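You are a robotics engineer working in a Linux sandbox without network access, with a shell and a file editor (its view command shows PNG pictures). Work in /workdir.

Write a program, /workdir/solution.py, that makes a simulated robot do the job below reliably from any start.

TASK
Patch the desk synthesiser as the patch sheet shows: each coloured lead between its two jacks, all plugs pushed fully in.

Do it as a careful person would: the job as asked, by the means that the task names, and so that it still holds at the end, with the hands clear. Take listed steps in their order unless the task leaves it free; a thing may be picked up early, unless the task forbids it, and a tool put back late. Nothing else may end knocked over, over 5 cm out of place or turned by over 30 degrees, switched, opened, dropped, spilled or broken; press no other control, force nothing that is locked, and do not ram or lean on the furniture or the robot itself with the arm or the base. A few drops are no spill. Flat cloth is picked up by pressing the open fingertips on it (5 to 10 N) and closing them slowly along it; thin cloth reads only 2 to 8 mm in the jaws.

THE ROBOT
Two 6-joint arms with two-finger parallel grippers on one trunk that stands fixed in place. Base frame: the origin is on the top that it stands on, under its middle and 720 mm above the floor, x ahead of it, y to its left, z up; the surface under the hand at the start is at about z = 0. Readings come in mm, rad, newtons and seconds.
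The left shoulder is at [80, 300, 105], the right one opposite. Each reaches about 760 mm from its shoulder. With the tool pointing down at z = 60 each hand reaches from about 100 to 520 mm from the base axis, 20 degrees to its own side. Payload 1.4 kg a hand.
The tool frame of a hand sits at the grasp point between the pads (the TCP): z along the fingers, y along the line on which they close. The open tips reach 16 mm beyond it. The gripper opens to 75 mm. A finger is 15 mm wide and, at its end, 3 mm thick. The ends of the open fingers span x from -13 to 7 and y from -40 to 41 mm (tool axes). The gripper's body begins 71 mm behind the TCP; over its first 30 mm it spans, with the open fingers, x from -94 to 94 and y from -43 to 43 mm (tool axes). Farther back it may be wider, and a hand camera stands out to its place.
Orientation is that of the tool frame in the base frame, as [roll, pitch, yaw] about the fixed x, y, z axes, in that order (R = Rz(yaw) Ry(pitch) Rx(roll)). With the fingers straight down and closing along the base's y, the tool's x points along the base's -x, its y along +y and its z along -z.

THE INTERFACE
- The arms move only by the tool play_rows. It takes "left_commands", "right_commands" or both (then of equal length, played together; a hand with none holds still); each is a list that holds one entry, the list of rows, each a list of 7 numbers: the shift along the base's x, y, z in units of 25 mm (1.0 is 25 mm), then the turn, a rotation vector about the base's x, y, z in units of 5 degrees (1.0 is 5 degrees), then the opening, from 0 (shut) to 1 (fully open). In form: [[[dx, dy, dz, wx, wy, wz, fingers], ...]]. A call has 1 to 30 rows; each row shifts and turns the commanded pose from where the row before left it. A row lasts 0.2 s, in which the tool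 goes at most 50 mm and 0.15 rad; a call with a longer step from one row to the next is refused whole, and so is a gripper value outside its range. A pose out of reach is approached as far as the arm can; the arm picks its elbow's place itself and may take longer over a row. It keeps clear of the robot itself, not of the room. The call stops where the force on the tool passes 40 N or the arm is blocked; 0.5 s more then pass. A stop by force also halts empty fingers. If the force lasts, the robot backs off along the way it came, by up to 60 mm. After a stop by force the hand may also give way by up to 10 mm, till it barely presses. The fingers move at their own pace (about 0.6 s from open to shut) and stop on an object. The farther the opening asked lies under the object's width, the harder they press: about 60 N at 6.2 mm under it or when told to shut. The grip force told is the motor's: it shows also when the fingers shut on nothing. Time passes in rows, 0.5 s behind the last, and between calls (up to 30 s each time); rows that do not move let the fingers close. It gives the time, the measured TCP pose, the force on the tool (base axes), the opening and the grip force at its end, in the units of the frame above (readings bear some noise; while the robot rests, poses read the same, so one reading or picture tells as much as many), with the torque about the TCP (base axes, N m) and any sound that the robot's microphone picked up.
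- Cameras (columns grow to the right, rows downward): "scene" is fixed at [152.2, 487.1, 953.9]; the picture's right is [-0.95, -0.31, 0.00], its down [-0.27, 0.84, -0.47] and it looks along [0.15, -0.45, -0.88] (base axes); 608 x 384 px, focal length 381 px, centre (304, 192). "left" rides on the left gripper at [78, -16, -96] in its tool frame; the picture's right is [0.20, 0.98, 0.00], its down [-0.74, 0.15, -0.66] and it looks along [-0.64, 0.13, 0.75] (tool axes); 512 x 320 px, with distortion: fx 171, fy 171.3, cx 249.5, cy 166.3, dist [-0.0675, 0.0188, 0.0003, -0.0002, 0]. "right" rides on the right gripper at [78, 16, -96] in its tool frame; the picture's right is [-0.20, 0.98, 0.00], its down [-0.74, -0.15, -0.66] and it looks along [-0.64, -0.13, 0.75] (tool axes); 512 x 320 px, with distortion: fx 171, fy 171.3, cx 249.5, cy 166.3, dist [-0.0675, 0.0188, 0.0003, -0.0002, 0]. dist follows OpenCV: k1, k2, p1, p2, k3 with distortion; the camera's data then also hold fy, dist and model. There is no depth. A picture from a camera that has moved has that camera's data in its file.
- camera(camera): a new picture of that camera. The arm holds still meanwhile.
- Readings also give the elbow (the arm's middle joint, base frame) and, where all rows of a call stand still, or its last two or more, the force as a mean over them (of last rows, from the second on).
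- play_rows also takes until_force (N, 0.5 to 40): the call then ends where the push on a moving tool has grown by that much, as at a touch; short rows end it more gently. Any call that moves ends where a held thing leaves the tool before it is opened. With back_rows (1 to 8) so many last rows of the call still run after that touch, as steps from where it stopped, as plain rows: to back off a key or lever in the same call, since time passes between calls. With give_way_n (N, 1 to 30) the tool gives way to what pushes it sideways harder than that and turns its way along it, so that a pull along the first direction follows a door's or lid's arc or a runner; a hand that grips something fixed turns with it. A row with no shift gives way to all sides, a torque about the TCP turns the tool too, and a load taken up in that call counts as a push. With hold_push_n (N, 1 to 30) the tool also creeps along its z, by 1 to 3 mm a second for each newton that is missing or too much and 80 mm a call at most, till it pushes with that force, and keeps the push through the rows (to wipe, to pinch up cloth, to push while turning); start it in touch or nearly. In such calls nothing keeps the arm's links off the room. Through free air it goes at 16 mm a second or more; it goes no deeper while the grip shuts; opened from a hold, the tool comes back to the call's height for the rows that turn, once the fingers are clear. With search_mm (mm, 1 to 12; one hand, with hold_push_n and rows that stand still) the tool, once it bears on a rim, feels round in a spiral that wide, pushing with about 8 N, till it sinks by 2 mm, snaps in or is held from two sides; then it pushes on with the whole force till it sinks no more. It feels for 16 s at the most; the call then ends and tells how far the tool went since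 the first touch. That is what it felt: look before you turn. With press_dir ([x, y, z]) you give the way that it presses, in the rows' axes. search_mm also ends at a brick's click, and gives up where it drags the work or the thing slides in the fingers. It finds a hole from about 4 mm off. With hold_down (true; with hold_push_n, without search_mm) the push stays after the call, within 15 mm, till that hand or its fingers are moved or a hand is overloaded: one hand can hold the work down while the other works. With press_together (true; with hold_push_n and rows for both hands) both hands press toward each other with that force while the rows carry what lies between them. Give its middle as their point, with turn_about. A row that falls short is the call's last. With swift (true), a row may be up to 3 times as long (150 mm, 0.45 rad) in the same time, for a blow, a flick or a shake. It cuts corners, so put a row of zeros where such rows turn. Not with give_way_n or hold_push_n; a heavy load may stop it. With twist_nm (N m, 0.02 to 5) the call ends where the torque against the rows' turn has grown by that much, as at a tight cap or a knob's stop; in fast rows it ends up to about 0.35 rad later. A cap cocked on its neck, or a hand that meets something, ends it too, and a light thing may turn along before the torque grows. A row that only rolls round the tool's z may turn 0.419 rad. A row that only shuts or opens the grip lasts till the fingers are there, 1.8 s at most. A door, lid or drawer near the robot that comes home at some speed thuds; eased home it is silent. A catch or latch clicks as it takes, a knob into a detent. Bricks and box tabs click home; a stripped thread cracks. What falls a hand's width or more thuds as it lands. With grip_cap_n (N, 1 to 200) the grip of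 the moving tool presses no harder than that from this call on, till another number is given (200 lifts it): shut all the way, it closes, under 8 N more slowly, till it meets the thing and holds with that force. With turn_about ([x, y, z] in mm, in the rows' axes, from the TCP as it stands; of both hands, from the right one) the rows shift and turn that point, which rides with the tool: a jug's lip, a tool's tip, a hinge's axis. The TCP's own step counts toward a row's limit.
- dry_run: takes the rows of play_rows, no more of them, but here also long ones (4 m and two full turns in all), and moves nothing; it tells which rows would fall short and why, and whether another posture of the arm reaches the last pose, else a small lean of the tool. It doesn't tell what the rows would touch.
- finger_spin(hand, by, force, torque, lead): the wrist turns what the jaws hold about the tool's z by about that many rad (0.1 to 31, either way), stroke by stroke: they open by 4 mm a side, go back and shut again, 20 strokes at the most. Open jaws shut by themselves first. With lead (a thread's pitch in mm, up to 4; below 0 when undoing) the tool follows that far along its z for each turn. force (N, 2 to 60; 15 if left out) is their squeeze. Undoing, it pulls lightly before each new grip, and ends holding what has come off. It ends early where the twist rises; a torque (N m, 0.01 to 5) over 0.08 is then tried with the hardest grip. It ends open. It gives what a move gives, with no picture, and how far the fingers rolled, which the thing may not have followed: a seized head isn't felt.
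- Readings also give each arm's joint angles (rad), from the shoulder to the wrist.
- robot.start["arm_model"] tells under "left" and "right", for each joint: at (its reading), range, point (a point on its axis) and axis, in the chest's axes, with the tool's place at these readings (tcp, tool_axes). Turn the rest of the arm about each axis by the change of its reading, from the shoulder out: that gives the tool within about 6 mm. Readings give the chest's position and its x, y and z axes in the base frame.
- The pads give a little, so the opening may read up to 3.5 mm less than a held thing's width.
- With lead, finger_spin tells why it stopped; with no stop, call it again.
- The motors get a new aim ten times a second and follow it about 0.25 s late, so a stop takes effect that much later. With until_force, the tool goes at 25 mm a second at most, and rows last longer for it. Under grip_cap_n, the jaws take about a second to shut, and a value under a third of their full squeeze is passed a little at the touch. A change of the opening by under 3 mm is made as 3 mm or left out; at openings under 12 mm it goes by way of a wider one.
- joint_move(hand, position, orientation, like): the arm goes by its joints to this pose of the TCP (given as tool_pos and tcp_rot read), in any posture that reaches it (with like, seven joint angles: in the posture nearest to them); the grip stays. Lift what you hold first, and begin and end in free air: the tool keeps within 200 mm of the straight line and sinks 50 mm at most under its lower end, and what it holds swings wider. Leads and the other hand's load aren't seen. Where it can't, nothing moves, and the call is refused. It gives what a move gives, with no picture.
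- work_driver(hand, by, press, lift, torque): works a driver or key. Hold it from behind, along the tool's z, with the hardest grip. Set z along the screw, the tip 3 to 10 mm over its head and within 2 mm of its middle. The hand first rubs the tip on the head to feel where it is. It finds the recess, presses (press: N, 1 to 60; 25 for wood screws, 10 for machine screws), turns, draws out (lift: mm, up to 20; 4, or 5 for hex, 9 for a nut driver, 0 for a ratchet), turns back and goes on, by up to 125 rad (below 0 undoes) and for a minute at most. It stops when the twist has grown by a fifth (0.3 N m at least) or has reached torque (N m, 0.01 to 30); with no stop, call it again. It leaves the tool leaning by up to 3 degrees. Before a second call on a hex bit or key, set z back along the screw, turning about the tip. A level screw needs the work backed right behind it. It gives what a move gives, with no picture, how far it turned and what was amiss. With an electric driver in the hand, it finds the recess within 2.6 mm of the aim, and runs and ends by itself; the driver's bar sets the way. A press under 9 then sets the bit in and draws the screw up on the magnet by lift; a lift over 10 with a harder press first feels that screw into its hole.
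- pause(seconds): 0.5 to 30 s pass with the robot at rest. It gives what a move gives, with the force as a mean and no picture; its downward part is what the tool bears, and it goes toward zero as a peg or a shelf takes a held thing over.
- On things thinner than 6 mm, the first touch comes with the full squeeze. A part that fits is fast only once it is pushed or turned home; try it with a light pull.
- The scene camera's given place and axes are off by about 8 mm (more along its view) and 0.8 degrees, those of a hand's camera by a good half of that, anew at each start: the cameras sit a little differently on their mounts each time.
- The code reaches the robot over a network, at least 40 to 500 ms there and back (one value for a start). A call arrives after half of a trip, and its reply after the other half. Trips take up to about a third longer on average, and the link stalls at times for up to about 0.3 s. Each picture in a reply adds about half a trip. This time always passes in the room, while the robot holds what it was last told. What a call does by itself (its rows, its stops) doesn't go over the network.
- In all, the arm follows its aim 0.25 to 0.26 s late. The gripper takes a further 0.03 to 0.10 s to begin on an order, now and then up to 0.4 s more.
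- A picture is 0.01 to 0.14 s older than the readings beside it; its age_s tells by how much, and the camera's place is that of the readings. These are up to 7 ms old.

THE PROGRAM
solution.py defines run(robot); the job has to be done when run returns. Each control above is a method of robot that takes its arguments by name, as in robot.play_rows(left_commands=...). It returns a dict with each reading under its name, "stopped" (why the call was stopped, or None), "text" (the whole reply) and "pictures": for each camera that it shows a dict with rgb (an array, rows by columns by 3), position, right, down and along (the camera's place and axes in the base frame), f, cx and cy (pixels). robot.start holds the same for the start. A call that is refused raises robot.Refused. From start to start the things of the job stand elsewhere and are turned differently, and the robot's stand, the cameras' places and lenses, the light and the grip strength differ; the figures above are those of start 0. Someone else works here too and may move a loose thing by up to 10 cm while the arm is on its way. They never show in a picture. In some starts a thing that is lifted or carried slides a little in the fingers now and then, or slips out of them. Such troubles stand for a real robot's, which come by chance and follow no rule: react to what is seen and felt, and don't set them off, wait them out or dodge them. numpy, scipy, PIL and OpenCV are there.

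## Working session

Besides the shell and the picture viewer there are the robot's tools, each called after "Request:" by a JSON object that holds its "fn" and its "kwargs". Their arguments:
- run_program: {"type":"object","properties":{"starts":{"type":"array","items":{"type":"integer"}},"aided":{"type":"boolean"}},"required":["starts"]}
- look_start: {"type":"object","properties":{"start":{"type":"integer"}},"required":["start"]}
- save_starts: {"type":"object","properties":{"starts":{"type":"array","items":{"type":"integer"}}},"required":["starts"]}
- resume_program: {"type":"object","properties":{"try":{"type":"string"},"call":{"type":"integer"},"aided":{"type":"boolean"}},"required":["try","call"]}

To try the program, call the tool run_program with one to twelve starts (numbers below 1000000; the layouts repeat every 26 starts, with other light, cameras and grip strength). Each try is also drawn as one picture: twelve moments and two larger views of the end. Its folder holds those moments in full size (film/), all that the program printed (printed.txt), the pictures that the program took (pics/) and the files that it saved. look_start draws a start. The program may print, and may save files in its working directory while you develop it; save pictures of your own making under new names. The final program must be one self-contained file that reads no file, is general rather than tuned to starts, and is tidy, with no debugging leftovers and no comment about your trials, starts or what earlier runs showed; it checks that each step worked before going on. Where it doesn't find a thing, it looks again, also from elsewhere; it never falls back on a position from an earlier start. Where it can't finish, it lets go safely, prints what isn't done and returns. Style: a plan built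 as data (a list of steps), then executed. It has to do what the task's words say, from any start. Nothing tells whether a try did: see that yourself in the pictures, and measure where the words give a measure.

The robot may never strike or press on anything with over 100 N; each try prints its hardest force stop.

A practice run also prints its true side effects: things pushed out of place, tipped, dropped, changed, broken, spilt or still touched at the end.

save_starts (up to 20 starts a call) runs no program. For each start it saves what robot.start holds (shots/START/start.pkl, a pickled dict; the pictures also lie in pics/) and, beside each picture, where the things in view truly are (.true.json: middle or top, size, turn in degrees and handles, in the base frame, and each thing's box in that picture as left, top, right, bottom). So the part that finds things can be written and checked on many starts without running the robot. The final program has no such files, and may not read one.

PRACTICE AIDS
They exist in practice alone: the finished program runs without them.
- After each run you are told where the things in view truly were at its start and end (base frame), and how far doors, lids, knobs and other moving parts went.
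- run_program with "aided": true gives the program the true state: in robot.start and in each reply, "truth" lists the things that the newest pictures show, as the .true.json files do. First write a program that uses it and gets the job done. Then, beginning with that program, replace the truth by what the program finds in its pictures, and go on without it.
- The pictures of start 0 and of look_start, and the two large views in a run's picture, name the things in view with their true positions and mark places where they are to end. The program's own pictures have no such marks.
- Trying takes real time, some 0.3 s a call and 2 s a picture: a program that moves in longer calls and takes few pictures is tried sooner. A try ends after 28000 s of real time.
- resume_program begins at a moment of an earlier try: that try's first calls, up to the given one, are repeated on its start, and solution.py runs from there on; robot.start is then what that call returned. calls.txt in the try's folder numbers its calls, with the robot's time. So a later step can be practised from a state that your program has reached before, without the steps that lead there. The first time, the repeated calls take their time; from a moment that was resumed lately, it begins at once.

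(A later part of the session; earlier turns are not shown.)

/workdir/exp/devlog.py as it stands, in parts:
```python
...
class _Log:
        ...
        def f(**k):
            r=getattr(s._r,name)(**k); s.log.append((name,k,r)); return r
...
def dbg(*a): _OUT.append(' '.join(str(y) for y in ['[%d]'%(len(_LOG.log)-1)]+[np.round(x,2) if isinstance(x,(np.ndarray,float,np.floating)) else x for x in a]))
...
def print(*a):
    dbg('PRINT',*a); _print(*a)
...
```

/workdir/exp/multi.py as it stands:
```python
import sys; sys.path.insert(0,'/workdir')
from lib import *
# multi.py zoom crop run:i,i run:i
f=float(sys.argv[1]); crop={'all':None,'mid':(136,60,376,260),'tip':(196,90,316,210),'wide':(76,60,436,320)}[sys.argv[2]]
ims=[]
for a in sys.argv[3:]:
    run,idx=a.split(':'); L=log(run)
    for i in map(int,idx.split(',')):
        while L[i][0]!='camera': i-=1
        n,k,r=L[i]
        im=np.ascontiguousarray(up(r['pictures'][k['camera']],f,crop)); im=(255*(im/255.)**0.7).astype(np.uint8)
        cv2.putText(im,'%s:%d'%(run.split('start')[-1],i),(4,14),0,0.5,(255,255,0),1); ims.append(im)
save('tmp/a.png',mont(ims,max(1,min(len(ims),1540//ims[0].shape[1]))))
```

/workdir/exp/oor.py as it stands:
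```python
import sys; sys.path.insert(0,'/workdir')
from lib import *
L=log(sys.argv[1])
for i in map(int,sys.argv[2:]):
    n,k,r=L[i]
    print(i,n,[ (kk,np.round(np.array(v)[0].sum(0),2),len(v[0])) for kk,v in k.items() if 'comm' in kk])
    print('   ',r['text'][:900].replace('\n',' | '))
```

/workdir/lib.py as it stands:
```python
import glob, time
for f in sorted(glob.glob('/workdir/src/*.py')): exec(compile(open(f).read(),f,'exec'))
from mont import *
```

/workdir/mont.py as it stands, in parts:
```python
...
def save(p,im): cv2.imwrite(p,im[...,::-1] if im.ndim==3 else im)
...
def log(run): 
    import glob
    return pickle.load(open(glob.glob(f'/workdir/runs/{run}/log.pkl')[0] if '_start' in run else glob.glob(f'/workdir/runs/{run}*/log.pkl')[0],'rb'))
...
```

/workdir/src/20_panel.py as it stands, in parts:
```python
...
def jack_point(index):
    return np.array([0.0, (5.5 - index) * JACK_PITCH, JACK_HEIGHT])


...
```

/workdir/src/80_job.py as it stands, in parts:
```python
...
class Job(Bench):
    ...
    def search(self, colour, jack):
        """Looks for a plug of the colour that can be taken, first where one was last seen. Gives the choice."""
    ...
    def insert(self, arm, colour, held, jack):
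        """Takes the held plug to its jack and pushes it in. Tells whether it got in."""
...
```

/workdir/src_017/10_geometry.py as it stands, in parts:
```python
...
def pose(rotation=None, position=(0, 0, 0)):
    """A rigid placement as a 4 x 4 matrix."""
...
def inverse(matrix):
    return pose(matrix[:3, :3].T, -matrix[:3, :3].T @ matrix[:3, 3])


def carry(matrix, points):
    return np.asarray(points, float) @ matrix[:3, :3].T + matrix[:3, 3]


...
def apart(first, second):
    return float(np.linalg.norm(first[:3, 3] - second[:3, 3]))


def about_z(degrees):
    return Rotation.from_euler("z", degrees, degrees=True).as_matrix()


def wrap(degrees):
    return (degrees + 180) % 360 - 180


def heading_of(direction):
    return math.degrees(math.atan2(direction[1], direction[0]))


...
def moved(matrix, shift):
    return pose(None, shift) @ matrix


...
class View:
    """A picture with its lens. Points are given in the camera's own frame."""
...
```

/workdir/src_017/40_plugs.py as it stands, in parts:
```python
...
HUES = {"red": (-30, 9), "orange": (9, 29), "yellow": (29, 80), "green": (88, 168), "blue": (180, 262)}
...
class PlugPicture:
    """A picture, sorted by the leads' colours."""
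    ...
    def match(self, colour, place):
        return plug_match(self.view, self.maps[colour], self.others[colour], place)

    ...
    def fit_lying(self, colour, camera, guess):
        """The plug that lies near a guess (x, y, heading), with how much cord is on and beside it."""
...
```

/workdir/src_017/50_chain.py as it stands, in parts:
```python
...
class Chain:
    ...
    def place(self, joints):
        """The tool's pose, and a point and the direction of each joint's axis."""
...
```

```bash
cd /workdir; cat exp/holds2.py exp/downs.py; cat exp/stats.py; cat mont.py
```

```text
import sys,glob; sys.path.insert(0,'/workdir')
from lib import *
np.set_printoptions(linewidth=200,suppress=True,precision=1)
def synth_at(L):
    out=[];last=None
    for n,k,r in L:
        s=[t for t in r.get('truth') or [] if t['name']=='desk synthesiser']
        if s: last=(*s[0]['centre'][:2],s[0]['yaw'])
        out.append(last)
    first=next((o for o in out if o),None)
    return [o or first for o in out]
def panels(L):
    S=synth_at(L); P={}
    for key in set(S):
        if key is None: continue
        T=pose(about_z((key[2]+180)%180-90),(*key[:2],0))@pose(None,(-66,0,0))
        pts={tuple(t['centre']) for (n,k,r),s in zip(L,S) if s==key and n=='camera' and 'panel' in dict(r.get('notes',[])) and 'hold' not in dict(r['notes']) for t in r.get('truth') or [] if t['name'].endswith('plug') and abs(t['centre'][2]-30)<.6}
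        if len(pts)<2: continue
        q=carry(inverse(T),np.array(list(pts))); j=np.round(5.5-q[:,1]/32); res=q-np.array([jack_point(i)-(11.5,0,0) for i in j])
        good=(abs(res[:,0])<2.8)&(abs(res[:,1])<2.5)
        if good.sum()<2: continue
        q,res=q[good],res[good]
        A=np.r_[np.c_[np.ones(len(q)),q[:,1]],[[1,0]],[[0,60]]]; b,a=np.linalg.lstsq(A,np.r_[res[:,0],0,0],rcond=None)[0]
        P[key]=T@nudge([b,res[:,1].mean(),0,0,0,-a])
    return [P.get(s) for s in S]
def samples(run,lim=450):
    L=log(run)[:lim]; P=panels(L); last={}
    for i,(n,k,r) in enumerate(L):
        notes=dict(r.get('notes',[]))
        for kk in ('plugs','down'):
            if kk in notes: last[kk]=i
        if 'hold' in notes and P[i] is not None and 'panel' in notes:
            h=notes['hold']; cam=notes['panel']['fit'][0]
            est=cam@inverse(h['mount'])@h['held']
            t=min((t for t in r['truth'] if t['name']==h['colour']+' plug'),key=lambda t:np.linalg.norm(carry(inverse(P[i]),t['centre'])-est[:3,3]))
            yield dict(run=run,i=i,side=k['camera'],colour=h['colour'],held=h['held'],mount=h['mount'],cam=cam,est=est,fit=cam@inverse(h['mount'])@h['fit'],true=carry(inverse(P[i]),t['centre']),tilt=t['tilt'],yaw=(t['yaw']-heading_of(P[i][:3,0]))%180-90,pic=r['pictures'][k['camera']],down=L[last['down']],hover=L[last['plugs']],tool=h['tool'])
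if __name__=='__main__':
  D=[]
  for d in sorted(g for a in sys.argv[1:] for g in glob.glob(f'/workdir/runs/{a}*')): D+=list(samples(d.split('/')[-1]))
  pickle.dump(D,open('/workdir/tmp/holds.pkl','wb'))
  for c in HUES:
    for side in('left','right'):
      S=[s for s in D if s['colour']==c and s['side']==side]
      if not S: continue
      for k in('est','fit'):
        e=np.array([s['true']-s[k][:3,3] for s in S]); print(c,side,k,len(S),'med',np.median(e,0),'mad',1.48*np.median(abs(e-np.median(e,0)),0))
  for s in D:
    e=s['true']-s['fit'][:3,3]
    if abs(e[0])>2.5 or np.hypot(*e[1:])>1.9 or abs(s['tilt']-90)>3.5: print(s['run'][4:],s['i'],s['side'][0],s['colour'],'est',s['true']-s['est'][:3,3],'fit',e,'tilt',s['tilt'],'yaw %.0f'%s['yaw'],'axis',np.degrees(s['est'][1:3,0]))
import sys; sys.path.insert(0,'/workdir')
from lib import *
np.set_printoptions(linewidth=200,suppress=True,precision=1)
D=pickle.load(open('/workdir/tmp/holds.pkl','rb')); ims=[]
S=[s for s in D if abs((s['true']-s['est'][:3,3])[0])>float(sys.argv[1])][:int(sys.argv[2])]
for s in S:
    row=[]
    for ev,key in((s['hover'],'plugs'),(s['down'],'down')):
        n,k,r=ev; nt=dict(r['notes'])[key]; v=View(r['pictures'][k['camera']]); pp=PlugPicture(v)
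        dn=dict(s['down'][2]['notes'])['down']['found'][0][1]
        pl=min(nt['found'],key=lambda p:apart(p[1],dn))[1]
        px=v.project(carry(inverse(nt['camera'])@pl,[(-13,0,0),(11.5,0,0),(0,0,0)])); c=px[2].round().astype(int)
        x0,y0=np.clip(c[0]-25,0,460),np.clip(c[1]-30,0,260)
        for img in ((255*(v.rgb/255.)**.6).astype(np.uint8),np.dstack([(pp.maps[s['colour']]*255).astype(np.uint8)]*3)):
            im=cv2.resize(img[y0:y0+60,x0:x0+50],None,fx=3.5,fy=3.5,interpolation=cv2.INTER_CUBIC)
            for p in px[:2]: cv2.circle(im,tuple(((p-(x0,y0)+.5)*3.5).astype(int)),2,(255,0,255),-1)
            row.append(im[::-1,::-1].copy())
    cv2.putText(row[0],'%s:%d %.1f'%(s['run'][9:],s['i'],(s['true']-s['est'][:3,3])[0]),(2,12),0,.45,(255,255,0),1)
    ims+=row
save('/workdir/tmp/a.png',mont(ims,8))
import sys,re,glob; sys.path.insert(0,'/workdir')
from lib import *
for d in sorted(glob.glob(f'/workdir/runs/{sys.argv[1]}*')):
    run=d.split('/')[-1]; L=log(run); out=[]; syn=None
    lim=int(sys.argv[2]) if len(sys.argv)>2 else 10**6
    def synth(i):
        s=[t for t in L[i][2].get('truth') or [] if 'synth' in t['name']]
        return np.array([*s[0]['centre'][:2],s[0]['yaw']*3.5]) if s else None
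    for line in open(d+'/dbg.txt'):
        m=re.match(r'\[(\d+)\] (\w+)(.*)',line)
        if not m: continue
        i,w,rest=int(m[1]),m[2],m[3]
        if i>lim: break
        nums=[float(x) for x in re.findall(r'-?\d+\.?\d*',rest)]
        if w=='take': out.append('\n  %d %s%s%s:'%(i,rest.split()[0][0],rest.split()[-1],'L' if 'left' in rest else 'R'))
        if w=='hold': out.append('h(%.1f,%.1f,%.2f)'%tuple(nums[:3]))
        if w=='press' and nums[1]>0:
            a,b=synth(i-1),synth(i); mv=0 if a is None or b is None else np.linalg.norm(a-b)
            out.append('%s%.0fN'%('SNAP' if 'snap' in rest else 'p',-nums[5])+('(slid%.0f)'%mv if mv>1.5 else ''))
        if w=='stuck': out.append('[%.1f,%.1f,%.1f]'%tuple(nums[:3]))
        if w=='lay': out.append('LAY(%d)'%nums[2])
        if w=='hoist': out.append('HOIST')
        if w=='gripped': out.append('GRIP')
        if w=='seating' and not(-2<nums[1]<2.5 and nums[3]>.78): out.append('s%d(%.1f,%.2f)'%(nums[0],nums[1],nums[3]))
        if w=='PRINT' and 'calls' not in rest: out.append('!'+rest.split(': ',1)[-1][:46].strip()+'!')
    text=' '.join(out).split('\n')
    plain=[t for t in text if re.fullmatch(r'\s*\d+ \w+: h\([^)]*\) (p\d+N \[[^\]]*\] )?SNAP\d+N\s*',t)]
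    print(run,'plain',len(plain),'of which first poke',sum('[' not in t for t in plain)); print('\n'.join(t[:330] for t in text if t not in plain and t.strip()))
import sys,pickle,cv2,numpy as np
def mont(ims,cols):
    h=max(i.shape[0] for i in ims);w=max(i.shape[1] for i in ims)
    rows=(len(ims)+cols-1)//cols
    o=np.zeros((rows*h,cols*w,3),np.uint8)
    for k,i in enumerate(ims):
        if i.ndim==2: i=np.dstack([i]*3)
        o[k//cols*h:k//cols*h+i.shape[0],k%cols*w:k%cols*w+i.shape[1]]=i
    return o
def save(p,im): cv2.imwrite(p,im[...,::-1] if im.ndim==3 else im)
def start(s): return pickle.load(open(f'/workdir/shots/{s}/start.pkl','rb'))
def log(run): 
    import glob
    return pickle.load(open(glob.glob(f'/workdir/runs/{run}/log.pkl')[0] if '_start' in run else glob.glob(f'/workdir/runs/{run}*/log.pkl')[0],'rb'))
def pics(L): return [(i,k['camera'],r['pictures'][k['camera']]) for i,(n,k,r) in enumerate(L) if n=='camera']
def up(p,f=1,crop=None):
    im=p['rgb'][::-1,::-1]
    if crop: im=im[crop[1]:crop[3],crop[0]:crop[2]]
    return cv2.resize(im,None,fx=f,fy=f,interpolation=cv2.INTER_CUBIC)
```

```bash
cd /workdir; sed -i "s/down=L\[last\['down'\]\],/down=L[last['down']],idown=last['down'],/" exp/holds2.py; python3 exp/holds2.py 017 018 > /dev/null; cat > exp/hov.py <<'E'
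import sys,re; sys.path.insert(0,'/workdir')
from lib import *
np.set_printoptions(linewidth=200,suppress=True,precision=1)
D=pickle.load(open('/workdir/tmp/holds.pkl','rb')); R=[]
for s in D:
    txt=open(f"/workdir/runs/{s['run']}/dbg.txt").read()
    if s['i']-s['idown']>12: continue
    desk=float(re.search(r'\[%d\] down .* (\S+)\n'%s['idown'],txt)[1])
    dn=dict(s['down'][2]['notes'])['down']; pd=dn['found'][0][1]
    n,k,r=s['hover']; nt=dict(r['notes'])['plugs']; pp=PlugPicture(View(r['pictures'][k['camera']]))
    pl=min(nt['found'],key=lambda p:apart(p[1],pd))[1]
    if dn['found'][0][2]<=0.65: pd=pl
    ph=pp.fit_lying(s['colour'],moved(nt['camera'],(0,0,-desk)),(*pl[:2,3],heading_of(pl[:3,0])))
    e=s['true']-s['est'][:3,3]
    d0=carry(inverse(pd),pl[:3,3]); d1=carry(inverse(pd),ph.place[:3,3])
    R.append((list(HUES).index(s['colour']),s['side']=='left',e[0],e[0]-d0[0],e[0]-d1[0],d1[1],desk,dn['found'][0][2],ph.score,e[2],s['tilt'],wrap(heading_of(ph.place[:3,0])-heading_of(pd[:3,0])),(s['true']-s['fit'][:3,3])[0]))
R=np.array(R,float); np.save('/workdir/tmp/hov.npy',R)
def st(x): return '%5.1f±%.1f(%.1f)'%(np.median(x),1.48*np.median(abs(x-np.median(x))),x.std())
for i,c in enumerate(HUES):
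    Q=R[R[:,0]==i]; print('%7s'%c,len(Q),'down',st(Q[:,2]),'hover',st(Q[:,3]),'hover+desk',st(Q[:,4]),'lat',st(Q[:,5]),'z',st(Q[:,9]),'head',st(Q[:,11]),'fit',st(Q[:,12]))
print(np.round(R[(abs(R[:,2])>4)|(abs(R[:,4])>4)],2))
E
python3 exp/hov.py
```

```text
    red 43 down   0.4±2.1(2.4) hover  -0.5±1.4(2.2) hover+desk  -0.7±1.7(1.9) lat  -0.5±0.9(1.1) z   1.3±0.6(0.7) head  -0.4±0.5(0.7) fit  -0.4±2.0(2.4)
 orange 44 down  -0.8±1.9(2.3) hover  -1.7±1.7(1.9) hover+desk  -1.5±1.3(2.0) lat  -0.3±0.7(0.9) z   0.9±0.5(1.3) head   0.3±0.8(0.9) fit  -1.8±1.7(2.7)
 yellow 35 down   0.7±1.5(2.1) hover  -0.1±1.7(1.9) hover+desk  -0.6±1.0(1.8) lat   0.3±0.6(0.9) z   1.0±0.8(0.9) head   0.3±0.8(0.8) fit  -1.3±1.3(1.9)
  green 46 down   1.8±4.2(4.2) hover  -1.0±1.2(3.2) hover+desk  -0.6±1.2(3.3) lat   0.3±1.0(1.7) z   0.8±0.9(1.7) head   0.5±0.6(1.4) fit  -1.4±2.1(4.5)
   blue 46 down   3.2±4.8(4.0) hover   0.7±1.0(3.0) hover+desk   0.3±1.7(2.9) lat  -0.4±1.0(0.9) z   1.0±0.8(1.3) head  -0.1±0.6(0.9) fit   0.5±2.4(3.0)
[[  3.    0.    5.9  -0.1   0.1   0.3   0.2   0.8   0.9   1.1  95.   -0.3  -1.8]
 [  2.    0.    6.4   4.8   4.5   0.8  -0.3   0.9   1.   -1.1  89.    1.    3.5]
 [  3.    0.    5.3  -0.9   0.7  -1.3   1.2   0.8   0.9   0.8  90.    1.   -0.6]
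 [  0.    1.    4.5   1.1   1.6   1.8   0.5   0.9   1.    0.9  89.   -0.4   4.9]
 [  4.    1.    6.    0.8   0.3   0.1  -0.4   0.7   0.9   0.3  90.   -3.5   0.3]
 [  3.    0.    6.6  -1.2  -0.3  -0.2   1.    0.9   0.9   0.3  90.    0.5  -0.1]
 [  0.    1.    6.7   4.9   4.1  -0.9  -0.8   0.9   1.   -1.1  90.   -1.    4.5]
 [  0.    1.   -5.4  -6.3  -4.7  -0.    1.4   1.    1.    0.9  90.    0.8  -2.5]
 [  4.    1.    7.9   0.3   0.6  -2.3   0.3   0.7   0.9   0.4  90.   -0.9   4.2]
 [  4.    1.    6.6  -0.6   0.6  -1.7   1.1   0.8   0.9   0.6  90.   -0.1   0.4]
 [  4.    1.    5.2   0.2   0.2   0.6  -0.1   0.7   0.9   0.7  89.    1.1   0. ]
 [  0.    1.    4.8   4.8   5.2  -0.9   0.7   0.9   0.9   2.1  91.   -0.1  -0.6]
 [  1.    0.   10.2   0.4   7.7   1.9   6.4   0.9   0.9  -5.1  88.    4.   10.2]
 [  3.    0.    5.2   0.1   0.7   0.8   0.4   0.9   1.    0.   90.    1.1   0.8]
 [  4.    1.    7.9   0.8   1.5   1.    0.6   0.8   0.9   1.8  92.    0.4  -1.1]
 [  4.    1.    9.4   1.7   0.9  -0.1  -0.8   0.7   0.9   1.3  91.    1.1   0.4]
 [  2.    0.    4.6   3.2   2.6   0.5  -0.5   0.9   1.   -0.6  90.   -0.2   1.1]
 [  3.    0.    5.7   5.4   5.2  -0.7  -0.2   0.9   1.   -0.4  91.    1.1   3.9]
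 [  4.    1.    6.1   0.6   1.3  -1.7   0.6   0.8   1.    0.6  89.   -0.9   1.9]
 [  4.    1.    9.2  -0.    0.3  -0.2   0.4   0.7   0.9   0.9  90.   -0.6   0.2]
 [  3.    0.    5.5  -0.9   0.3   1.5   1.1   0.8   0.9   0.2  90.    0.4   0.5]
 [  4.    1.    6.2   4.6   3.1   0.9  -1.6   0.8   0.9   0.2  89.    0.1   6. ]
 [  4.    1.    8.8   3.2   1.9  -0.4  -0.9   0.8   0.9   0.8  89.    0.5   8.1]
 [  0.    1.    4.5   3.9   3.3  -0.1  -0.9   0.9   0.9  -0.3  90.   -0.4   5.7]
 [  3.    1.  -14.5 -14.5 -14.4   0.    0.1   0.6   0.8  10.9  64.    0.2 -27.1]
 [  3.    1.   -7.7 -13.4 -14.2   9.5  -0.7   0.9   0.9   4.5  95.    8.7  -7.2]
 [  3.    0.   10.1  -1.5   1.6   0.6   3.1   0.8   0.9  -0.6  77.    1.4   5.4]
 [  4.    1.    6.9   6.5   5.5  -0.5  -0.8   0.8   0.9  -0.1  90.    1.2   4.7]
 [  3.    0.    4.7  -1.6  -1.6   2.1  -0.1   0.8   0.9   0.6  90.    0.6  -1.7]
 [  3.    0.    8.2   2.1   2.   -0.2  -0.2   0.8   0.9   2.8  90.   -0.1  -3.7]
 [  4.    1.    4.5  -0.1  -0.7   0.8  -0.6   0.7   0.9   1.1  89.    1.6  -0.8]
 [  2.    0.    5.6   3.5   4.2   1.5   0.7   0.9   1.   -0.8  89.    0.7   1.8]
 [  3.    0.    4.   -1.3  -0.2  -1.6   1.1   0.8   0.9   0.4  90.    0.6  -0.9]
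 [  0.    1.    4.5   0.8   2.2   1.1   1.2   0.9   1.    0.7  89.    0.3   4.6]
 [  2.    0.    3.6   2.6   4.6   0.4   2.    0.9   0.9  -0.8  89.    1.    1.8]
 [  4.    0.   13.5  13.5  12.8  -0.   -0.7   0.6   0.9   6.  112.    0.2  -8.3]
 [  3.    0.    8.1   5.9   5.4   0.1  -0.4   0.8   0.9  -0.9  89.    1.    3.5]
 [  3.    0.    7.2   0.8   0.5   0.2   0.1   0.8   0.9   0.5  90.    0.6   2.8]
 [  4.    1.   11.4  -1.   -0.6  -0.    0.5   0.8   0.9   4.5 107.    0.2  -1.3]
 [  4.    1.    8.8   8.8   7.8   0.2  -1.    0.7   0.9   0.3  89.    0.2   3.8]
 [  3.    0.    7.2  -0.9   0.5  -1.6   1.2   0.8   0.9   0.6  90.    0.1   1. ]
 [  4.    1.    6.5  -2.6  -1.7  -1.7   0.8   0.7   0.9   1.1  90.   -1.8   2.4]
 [  4.    1.    4.6  -1.5  -0.1  -1.4   1.3   0.8   0.9   0.8  91.    0.1  -1.1]
 [  4.    1.    9.3   9.3   9.5  -0.1  -0.1   0.6   0.9   0.8  90.    0.3   0.5]
 [  3.    0.    4.6   0.9   1.8  -0.1   0.8   0.9   0.9   0.2  89.   -0.5   0.8]
 [  4.    1.    7.4   0.9   2.9  -1.9   1.6   0.8   0.9   1.   89.   -0.9   0.8]
 [  0.    1.   -4.   -1.4  -2.8  -0.5  -1.7   0.9   1.    2.3  90.   -0.7  -1.4]]
```

```bash
cd /workdir; python3 exp/stats.py 018 | sed 's/(slid4)//g' | cut -c1-260
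```

```text
018_start1 plain 5 of which first poke 4
  67 y1R: h(0.8,-0.1,0.84) p11N [0.7,0.2,4.0] p11N [-0.2,3.6,5.1] SNAP7N 
  95 o11R: h(0.1,-0.3,0.91) SNAP4N s11(2.5,0.96) GRIP p9N p8N p8N(slid5) p3N(slid14) 
  180 b5L: h(3.8,-0.1,0.73) p10N [0.3,-3.7,5.9] p11N [-0.0,-2.5,7.0] p12N [-0.3,-3.4,4.6] p13N [-0.6,-3.2,9.4] p10N [-0.5,-2.5,-1.6] LAY(-35) 
  231 b5R: h(1.3,-0.2,0.83) p9N [9.9,0.2,0.1] p8N p11N s5(7.0,0.82) GRIP p8N SNAP8N 
  266 g10R: 
  294 g7R: h(2.1,0.2,0.86) p13N [-0.3,1.4,3.1] p9N [-0.4,1.0,-3.6] SNAP8N 
  356 r2L: h(0.1,0.9,0.87) SNAP8N !The synthesiser is patched.!
018_start10 plain 6 of which first poke 5
  93 r0L: h(-0.7,0.3,0.80) SNAP5N 
  137 o11R: h(1.3,-0.2,0.90) SNAP6N 
  200 yNoneR: LAY(-68) 
  235 g10R: 
  239 g10R: 
  245 g10L: h(5.4,2.1,0.48) LAY(-55) 
  268 g10L: HOIST h(0.6,1.5,0.79) p10N [2.7,1.2,-2.2] p10N [4.2,-0.4,2.6] p9N [-4.7,-0.1,-0.5] p8N [4.0,-0.4,2.9] p11N [-5.0,2.5,-1.9] LAY(-17) 
  318 g10L: h(-0.2,0.6,0.83) p11N [7.8,2.6,-1.0] p9N p8N s10(-5.2,-0.34) s10(43.1,0.44) s10(-2.1,-0.33) 
  353 g10R: h(2.2,0.2,0.78) p11N [-3.9,0.2,-0.9] p11N(slid2) [-0.2,-2.3,0.6] p10N [-0.2,-0.5,1.7] p10N [-0.5,1.8,2.6] p11N [0.1,-2.9,-0.5] LAY(-10) 
  404 g10L: h(-1.8,0.5,0.84) SNAP9N !the green plug didn't go into AMPLIFIER IN! 
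  440 g7L: !the fingers closed to 14.0 mm, not on the gree! 
  466 g7R: !the right arm fell short of [303.  42.  63.]! 
  482 g7L: !the fingers closed to 0.0 mm, not on the green! s8(2.7,0.95) s8(2.8,0.95) s8(2.9,0.94) GRIP p8N p7N p9N p9N p9N 
  529 g7L: !the left arm was stopped: stopped in row 5 (le! 
  539 g7L: !the fingers closed to 0.0 mm, not on the green! 
  562 g7L: h(0.5,1.2,0.81) p10N [7.2,-0.2,1.3] p9N p9N s7(10.3,0.94) GRIP p7N p9N p8N p9N p9N s7(6.2,0.95) GRIP p7N SNAP8N s8(3.2,0.94) s8(3.7,0.95) s8(3.3,0.94) GRIP p8N p10N p9N p10N p9N !The synthesiser is patched.!
018_start11 plain 5 of which first poke 3
  99 r2L: h(-2.2,0.5,0.86) SNAP5N 
  117 g10R: h(2.8,0.1,0.81) p10N [1.1,0.1,-4.1] SNAP7N 
  149 g7R: !the fingers closed to 14.3 mm, not on the gree! 
  163 g7R: h(5.4,0.2,0.82) LAY(16) 
  188 g7R: h(1.1,-0.9,0.87) p9N [9.7,0.1,0.5] p10N p9N s7(8.3,0.94) GRIP p8N p8N p9N p10N SNAP7N 
  226 o11R: h(0.4,0.1,0.85) p10N [1.6,0.2,-6.6] p8N [3.1,1.2,-3.6] p8N [10.6,1.2,2.6] p9N p11N s11(5.6,0.96) GRIP SNAP5N 
  315 y1R: h(1.2,-0.0,0.85) p11N [0.9,2.1,1.9] SNAP6N !The synthesiser is patched.!
018_start12 plain 8 of which first poke 6
  95 y8R: h(1.6,0.2,0.88) p8N [0.1,2.6,-1.3] p12N [0.7,2.4,3.8] SNAP7N 
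  274 o9R: h(1.0,-0.2,0.92) p10N [2.2,-1.8,1.8] p11N [-0.3,-0.4,-2.7] SNAP8N !The synthesiser is patched.!
018_start14 plain 7 of which first poke 5
  59 b5L: h(0.7,0.5,0.87) p12N [-0.1,1.2,-4.2] p12N [-0.6,-2.8,2.8] p11N [-0.2,-1.7,3.5] SNAP8N 
  138 g10R: 
  140 g10R: 
  200 o11R: h(0.5,-0.2,0.93) p6N [14.9,0.2,-0.3] p7N(slid5) s11(3.0,0.96) GRIP SNAP5N 
  278 r2L: h(1.5,0.4,0.85) SNAP6N !The synthesiser is patched.!
018_start15 plain 6 of which first poke 3
  114 bNoneL: 
  119 b5R: h(8.6,0.2,0.70) LAY(-32) 
  171 g10R: h(1.9,0.2,0.81) p9N [0.6,0.2,-4.5] p9N [2.5,0.2,-2.9] SNAP8N 
  223 r0L: h(1.9,0.2,0.90) p9N(slid5) [4.1,1.2,1.3] SNAP4N 
  276 o11R: h(0.5,-0.2,0.86) p10N [1.6,2.1,0.7] p6N [8.3,0.5,-0.3] p7N p8N s11(6.5,0.96) GRIP p7N SNAP7N 
  318 o9R: h(-1.0,-0.6,0.88) SNAP6N !The synthesiser is patched.!
018_start16 plain 7 of which first poke 7
  63 b5L: h(5.7,-0.3,0.71) LAY(-21) 
  112 r0L: h(0.7,0.4,0.86) p9N [2.8,-1.0,1.4] SNAP4N(slid5) 
  162 o11R: h(0.7,-0.3,0.87) p10N [2.2,1.2,2.3] p8N [9.2,0.7,-0.2] SNAP7N s11(2.6,0.96) GRIP p8N p8N p5N(slid5) p4N(slid14) 
  310 y1R: h(0.9,-0.2,0.85) p9N [1.5,1.0,5.9] p12N [-0.6,2.2,3.4] p12N [-0.6,0.5,3.4] p10N [-0.4,0.3,3.3] p10N [-0.5,0.8,2.8] LAY(36) 
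  357 y1R: h(0.9,-1.5,0.81) p10N [3.7,0.8,4.9] p10N [0.0,0.4,-1.9] p11N [-0.9,1.2,6.8] p10N [4.9,0.5,3.5] p9N [-0.5,1.2,6.0] !the right arm fell short of [324. 127.  65.]! s1(10.4,0.95) GRIP p5N p9N p8N p6N(slid5) p5N(slid11) s1(5.7,0.94) GRIP SNAP4N !The synt
018_start21 plain 5 of which first poke 4
  61 y1R: h(0.9,0.3,0.90) p11N [-2.4,-0.3,-1.9] p11N [-0.3,0.0,5.0] p10N [-0.5,-0.7,5.2] p8N [7.6,-0.1,-0.3] p10N p9N s1(6.3,0.96) GRIP p8N SNAP8N 
  200 o11R: h(-0.0,-0.3,0.91) SNAP3N(slid6) 
  219 o9R: h(0.5,-0.1,0.92) SNAP8N s9(2.7,0.97) GRIP p8N p9N p8N p9N !the right arm was stopped: stopped in row 16 (! 
  252 r0L: 
  256 r0L: 
  262 r0L: h(0.7,0.3,0.84) SNAP6N 
  285 r2L: h(-0.6,0.5,0.86) SNAP7N !The synthesiser is patched.!
018_start22 plain 9 of which first poke 6
  97 b5R: !no blue plug was found that a hand can take! 
  160 bNoneL: !no blue plug was found that a hand can take! !no blue plug was found that a hand can take! 
  308 r0L: 
  312 r0L: 
  451 b5R: 
  484 bNoneR: !no blue plug was found that a hand can take! !no blue plug was found that a hand can take! !no blue plug was found that a hand can take! !no blue plug was found that a hand can take! !the blue plug didn't go into FILTER IN! !the blue plug didn't
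018_start24 plain 6 of which first poke 6
  67 b5L: h(4.1,-0.3,0.74) p12N [-1.0,0.9,-2.9] p13N [-0.5,-2.1,4.0] SNAP8N 
  123 g7R: h(0.1,-1.2,0.86) p9N [10.0,0.2,0.7] p10N p10N s7(7.7,0.95) GRIP p8N p6N p9N SNAP10N 
  162 r0L: HOIST h(0.3,0.1,0.75) SNAP8N 
  271 y1R: h(0.8,-0.1,0.82) SNAP8N !The synthesiser is patched.!
018_start7 plain 6 of which first poke 4
  90 r4L: h(0.4,0.4,0.90) p11N [1.5,1.4,-3.1] SNAP4N GRIP h(-0.5,-0.1,0.79) !the right arm was stopped: right hand out of r! s0(38.5,0.49) s0(-7.4,-0.38) s0(-7.4,-0.38) 
  144 rNoneL: LAY(39) 
  160 r4L: h(0.3,0.3,0.89) SNAP5N GRIP !the right arm was stopped: right hand out of r! s0(0.0,-0.38) s0(-1.2,-0.37) s0(-1.2,-0.36) 
  207 r0R: !the right arm was stopped: right hand out of r! 
  229 r2L: 
  231 r2L: 
  237 r2L: 
  239 r2L: 
  245 r2L: 
  247 r2L: 
  253 r2L: !the fingers closed to 21.9 mm, not on the red! !no red plug was found that a hand can take! !no red plug was found that a hand can take! 
  340 b5L: !the left arm was stopped: stopped in row 6 (le! 
  372 g10R: h(0.8,-0.4,0.82) SNAP6N 
  449 o9R: h(0.1,-0.4,0.89) p11N [2.0,1.6,2.7] SNAP6N s0(19.0,0.00) s0(17.8,-0.21) s0(17.2,-0.22) 
  496 r4L: h(0.6,0.6,0.88) SNAP7N GRIP h(-0.5,-0.3,0.72) SNAP8N !no red plug was found that a hand can take! !no red plug was found that a hand can take! !no red plug was found that a hand can take! !red lead into OSCILLATOR PITCH!
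018_start9 plain 9 of which first poke 9
  227 r2R: h(1.5,-0.1,0.87) SNAP6N !The synthesiser is patched.!
```

```bash
cd /workdir; grep -n -B6 "was stopped: stopped\|fell short" runs/018_start7/dbg.txt runs/018_start10/dbg.txt | cut -c1-230 | sed 's/runs.018_//'
```

```text
start7/dbg.txt-169-[335] press [12.42  0.  ] [13.04  0.57 -0.17] [-0.8  0.3 -2.7] 
start7/dbg.txt-170-[338] seating 3 [0.59 0.24] 0.91
start7/dbg.txt-171-[338] STEP blue lead into FILTER IN
start7/dbg.txt-172-[340] left sees b0.95/0.00(377,343,15)
start7/dbg.txt-173-[340] take blue [377.34 343.8 ] 15.41 left (False, 28, -24) 5
start7/dbg.txt-174-[342] left sees b0.93/0.02(378,341,15)
start7/dbg.txt:175:[344] PRINT blue lead into FILTER IN: the left arm was stopped: stopped in row 6 (left hand): the force on the tool passed its limit at 40 N (the readings are from after the stop); the commanded pose is
--
start10/dbg.txt-248-[466] take green [317.62  35.18] -45.15 right (False, 28, 12) 7
start10/dbg.txt-249-[468] right sees g0.93/0.15(317,39,-36)
start10/dbg.txt-250-[470] touch 7 0.05 [-0.5  0.5  4.9]
start10/dbg.txt-251-[471] down 0.8 0.23 [ 5.53 -0.05 -0.  ] [-0.54 -0.13 -1.3 ] 0.05
start10/dbg.txt-252-[474] touch 7 0.23 [ 0.3 -0.8  2.7]
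start10/dbg.txt-253-[475] down 0.78 0.23 [2.43 1.25 0.25] [ 0.64 -0.28  1.42] 0.23
start10/dbg.txt:254:[478] PRINT green lead into FILTER OUT: the right arm fell short of [303.  42.  63.]
--
start10/dbg.txt-283-[525] STEP green lead into FILTER OUT
start10/dbg.txt-284-[529] right sees g0.92/0.63(315,48,-35)
start10/dbg.txt-285-[529] take green [315.36  48.9 ] -35.48 left (False, 28, 12) 7
start10/dbg.txt-286-[532] left sees g0.90/0.17(320,44,-30)
start10/dbg.txt-287-[534] touch 7 16.56 [-11.2   5.4  24.7]
start10/dbg.txt-288-[535] down 0.52 0.21 [-3.73 -1.41 16.71] [-0.82 -0.7   1.25] 16.56
start10/dbg.txt:289:[538] PRINT green lead into FILTER OUT: the left arm was stopped: stopped in row 5 (left hand): the force on the tool passed its limit at 43 N (the readings are from after the stop); the commanded pose
```

```bash
cd /workdir; python3 exp/oor.py 018_start7 343 344 | cut -c1-700;  python3 exp/multi.py 1.5 all 018_start7:340,342 018_start10:468,475,532,535
```

```text
343 play_rows [('left_commands', array([-0.16,  0.02, -1.99, -0.12, -0.02,  0.03,  3.36]), 9)]
    clock: 729.8 | left_tool_pos: [392.6, 340.9, 73.5] | left_tcp_rot: [-2.534, 0.545, -2.651] | left_wrist_force: [-6.6, 2.5, 15.2] | left_mean force: [-5.71, 2.58, 15.52] | left_moment: [-0.22, 0.01, -0.1] | left_opening: 28.3 | left_grip_force: 2.2 | left_joint angles: [-0.398, -0.054, 0.0, 2.248, 0.353, 1.014, 0.093] | left_elbow: [65.1, 301.8, 369.2] | right_tool_pos: [265.4, -488.6, 236.7] | right_tcp_rot: [-3.116, 0.579, 2.477] | right_wrist_force: [0.4, 0.3, 0.0] | right_mean force: [-0.01, 0.2, -0.06] | right_moment: [0.02, 0.02, -0.02] | right_opening: 74.8 | right_grip_force: 0.0 | right_joint angles: [-0.744, -0.258, 0.0, 1.655, 1.164, 1.553, -0.065] | right_elbow: [25.1, -268.0,
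344 play_rows [('left_commands', array([-0.98,  0.01, -2.05,  0.36,  1.47,  0.14,  5.23]), 14)]
    clock: 731.8 | left_tool_pos: [396.4, 344.3, 57.5] | left_tcp_rot: [-2.541, 0.543, -2.644] | left_wrist_force: [0.7, 1.1, 0.1] | left_moment: [-0.06, 0.01, -0.02] | left_opening: 28.1 | left_grip_force: 0.1 | left_joint angles: [-0.4, -0.014, 0.0, 2.276, 0.283, 1.023, 0.098] | left_elbow: [75.0, 306.1, 368.8] | right_tool_pos: [265.6, -488.5, 236.7] | right_tcp_rot: [-3.116, 0.581, 2.477] | right_wrist_force: [0.8, -1.2, 0.3] | right_moment: [-0.01, 0.02, -0.02] | right_opening: 74.8 | right_grip_force: 0.1 | right_joint angles: [-0.744, -0.257, 0.0, 1.655, 1.164, 1.553, -0.066] | right_elbow: [25.1, -268.0, 359.9] | left joints allow a turn about the tool's z of: [2.269, -1.92] | chest 
```

View /workdir/tmp/a.png

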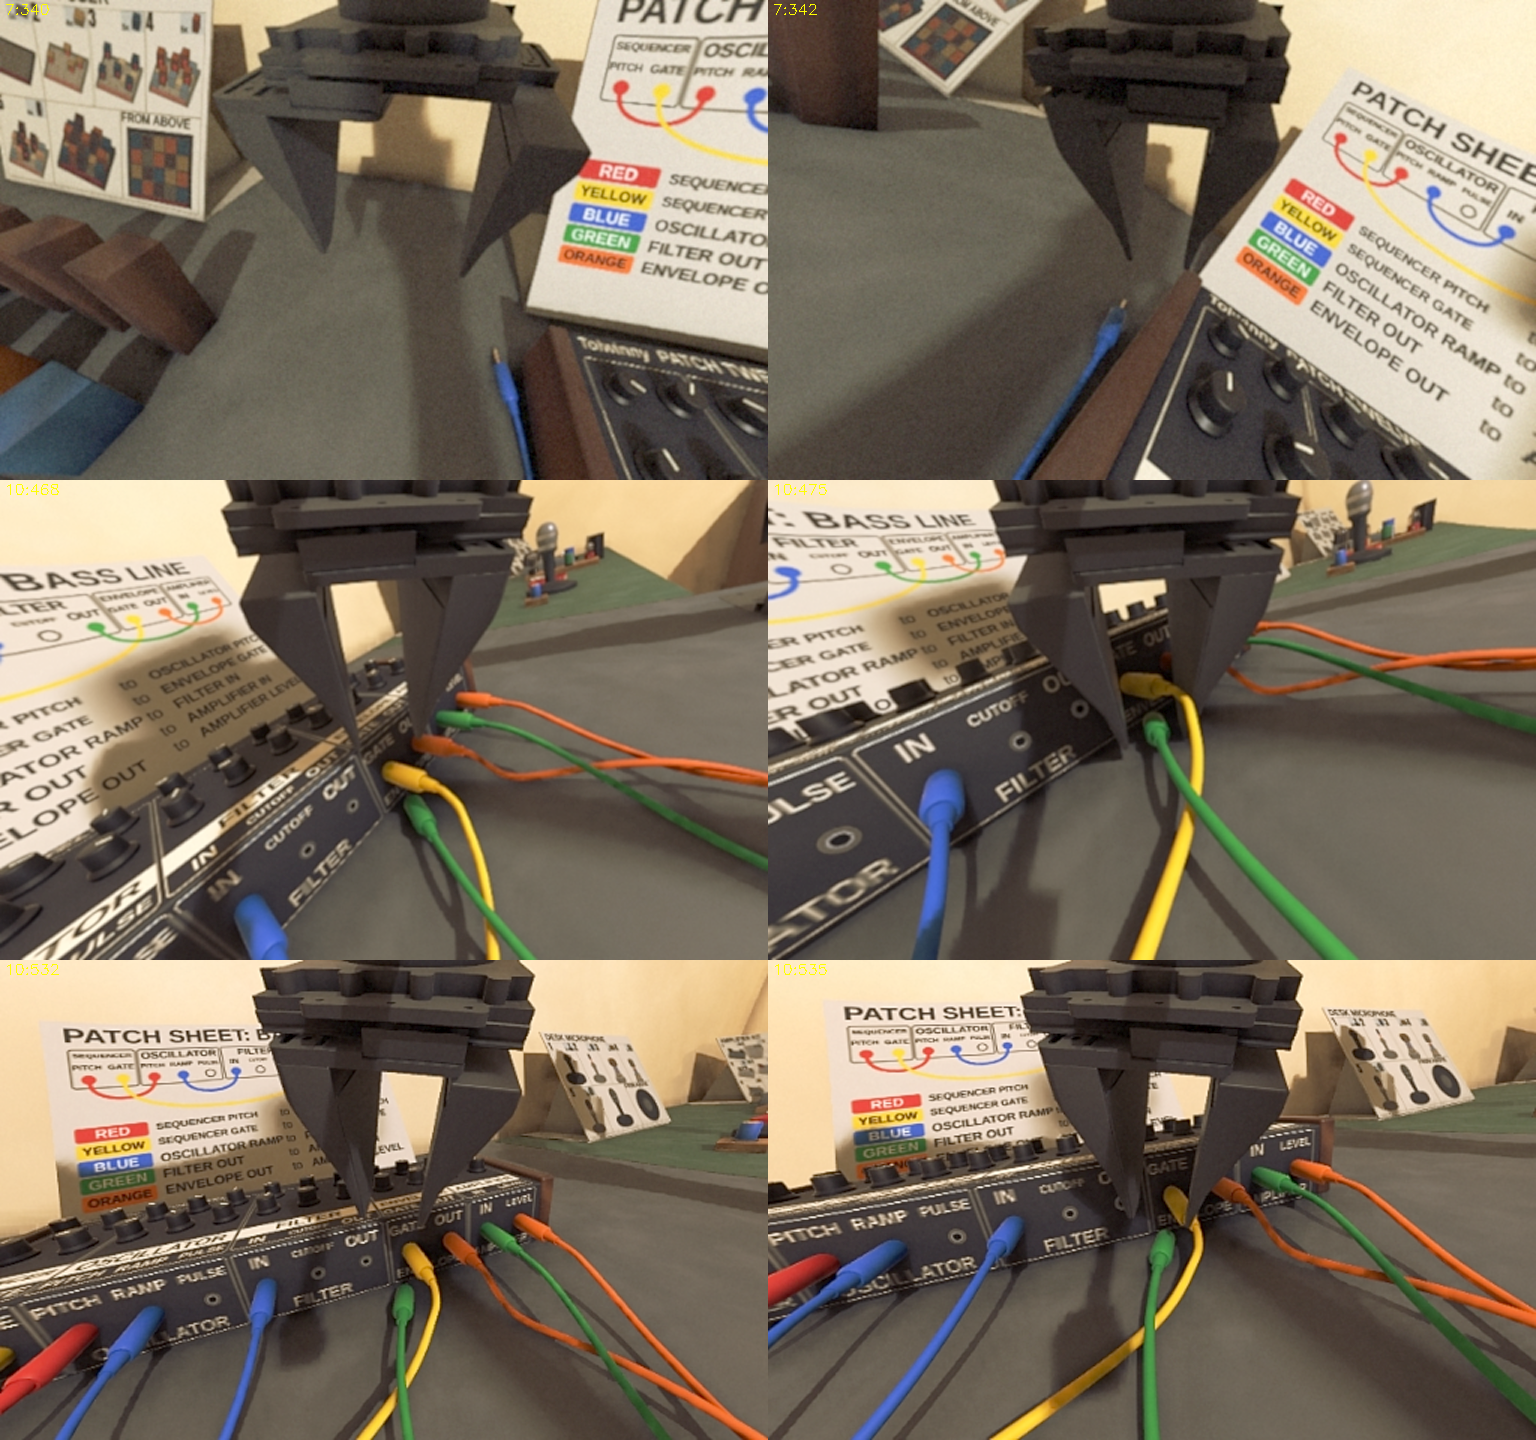

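```bash
cd /workdir; cat > exp/final.py <<'E'
import sys,glob,re; sys.path.insert(0,'/workdir'); sys.path.insert(0,'/workdir/exp')
from lib import *
np.set_printoptions(linewidth=200,suppress=True,precision=1)
# per seating measurement: truth of the plug against its neighbours
for d in sorted(glob.glob(f'/workdir/runs/{sys.argv[1]}*')):
    run=d.split('/')[-1]; L=log(run)
    for line in open(d+'/dbg.txt'):
        m=re.match(r'\[(\d+)\] seating (\d+) \[\s*(\S+)\s+(\S+?)\s*\] (\S+)',line)
        if not m: continue
        i,j,out,sc=int(m[1]),int(m[2]),float(m[3]),float(m[5])
        if not(float(sys.argv[2])<out<float(sys.argv[3]) and sc>.78): continue
        T=L[i][2].get('truth') or []
        s=[t for t in T if t['name']=='desk synthesiser']
        if not s: print(run,i,j,out,'no synth'); continue
        P=pose(about_z((s[0]['yaw']+180)%180-90),(*s[0]['centre'][:2],0))@pose(None,(-66,0,0))
        q=[(carry(inverse(P),t['centre']),t) for t in T if t['name'].endswith('plug') and t['centre'][2]>24]
        print(run[4:],i,'jack',j,'out',out,'|',*['%d:(%.1f,%.1f,%.0f t%.0f y%.0f)'%(round(5.5-p[1]/32),-11.5-p[0],p[1]-jack_point(round(5.5-p[1]/32))[1],p[2],t['tilt'],t['yaw']-s[0]['yaw']) for p,t in sorted(q,key=lambda a:-a[0][1]) if abs(round(5.5-p[1]/32)-j)<3])
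E
python3 exp/final.py 018 2 12
```

```text
start1 112 jack 11 out 2.55 | 11:(2.5,0.0,30 t90 y0)
start1 253 jack 5 out 6.97 | 3:(2.1,-0.3,30 t90 y1) 5:(7.5,1.0,30 t90 y-2)
start10 498 jack 8 out 2.68 | 8:(2.2,0.1,30 t91 y1) 9:(0.7,0.0,30 t90 y181) 10:(0.2,-0.2,30 t90 y0)
start10 500 jack 8 out 2.79 | 8:(2.2,0.1,30 t91 y1) 9:(0.7,0.0,30 t90 y181) 10:(0.2,-0.2,30 t90 y0)
start10 506 jack 8 out 2.9 | 8:(2.2,0.1,30 t91 y1) 9:(0.7,0.0,30 t90 y181) 10:(0.2,-0.2,30 t90 y0)
start10 588 jack 7 out 10.33 | 5:(2.1,0.4,30 t90 y0) 7:(10.3,-0.1,29 t93 y0) 8:(4.4,0.4,30 t91 y0) 9:(2.5,0.4,30 t90 y180)
start10 608 jack 7 out 6.25 | 5:(2.1,0.4,30 t90 y0) 7:(7.3,0.3,30 t91 y0) 8:(4.4,0.4,30 t90 y0) 9:(2.5,0.4,30 t90 y180)
start10 634 jack 8 out 3.24 | 7:(2.2,-0.1,30 t91 y0) 8:(4.4,0.4,30 t90 y0) 9:(2.5,0.4,30 t90 y180) 10:(2.6,0.2,30 t90 y0)
start10 637 jack 8 out 3.66 | 7:(2.2,-0.1,30 t91 y0) 8:(4.4,0.4,30 t90 y0) 9:(2.5,0.4,30 t90 y180) 10:(2.6,0.2,30 t90 y0)
start10 643 jack 8 out 3.27 | 7:(2.2,-0.1,30 t91 y0) 8:(4.4,0.4,30 t90 y0) 9:(2.5,0.4,30 t90 y180) 10:(2.6,0.2,30 t90 y0)
start11 210 jack 7 out 8.32 | 5:(1.2,1.4,30 t90 y-1) 7:(9.3,0.5,29 t93 y-1)
018_start11 254 11 5.59 no synth
018_start14 222 11 2.97 no synth
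018_start15 303 11 6.46 no synth
start16 189 jack 11 out 2.6 | 11:(2.4,-0.4,30 t91 y0)
start16 225 jack 9 out 2.03 | 9:(1.5,-0.0,30 t91 y183) 11:(0.8,-0.1,30 t90 y0)
start16 403 jack 1 out 10.4 | 0:(4.4,-1.0,30 t90 y1) 1:(10.6,-1.8,29 t93 y2) 2:(2.6,-0.1,30 t90 y0) 3:(1.8,-1.2,30 t90 y1)
start16 422 jack 1 out 5.72 | 0:(3.6,-0.4,30 t90 y0) 1:(7.0,-0.5,30 t90 y1) 2:(1.5,0.6,30 t90 y0) 3:(1.9,-0.4,30 t90 y0)
start16 436 jack 0 out 2.14 | 0:(3.6,-0.4,30 t90 y0) 1:(2.0,-0.4,30 t91 y0) 2:(1.5,0.6,30 t90 y0)
start21 59 jack 8 out 2.28 | 8:(3.3,-0.2,30 t91 y0)
start21 98 jack 1 out 6.31 | 1:(6.0,0.5,30 t91 y0)
start21 236 jack 9 out 2.66 | 7:(1.2,-0.3,30 t90 y1) 8:(2.3,-0.3,30 t91 y0) 9:(2.5,-0.3,30 t91 y187) 10:(1.6,-0.3,30 t91 y0) 11:(1.7,-0.3,30 t90 y0)
start21 252 jack 9 out 2.34 | 7:(2.0,0.4,30 t90 y0) 8:(3.2,0.4,30 t91 y-1) 9:(3.5,0.4,30 t91 y185) 10:(3.7,0.3,30 t90 y-1) 11:(4.0,0.3,30 t90 y-1)
start24 144 jack 7 out 7.71 | 5:(1.8,0.2,30 t90 y0) 7:(8.2,-0.6,29 t92 y189)
```

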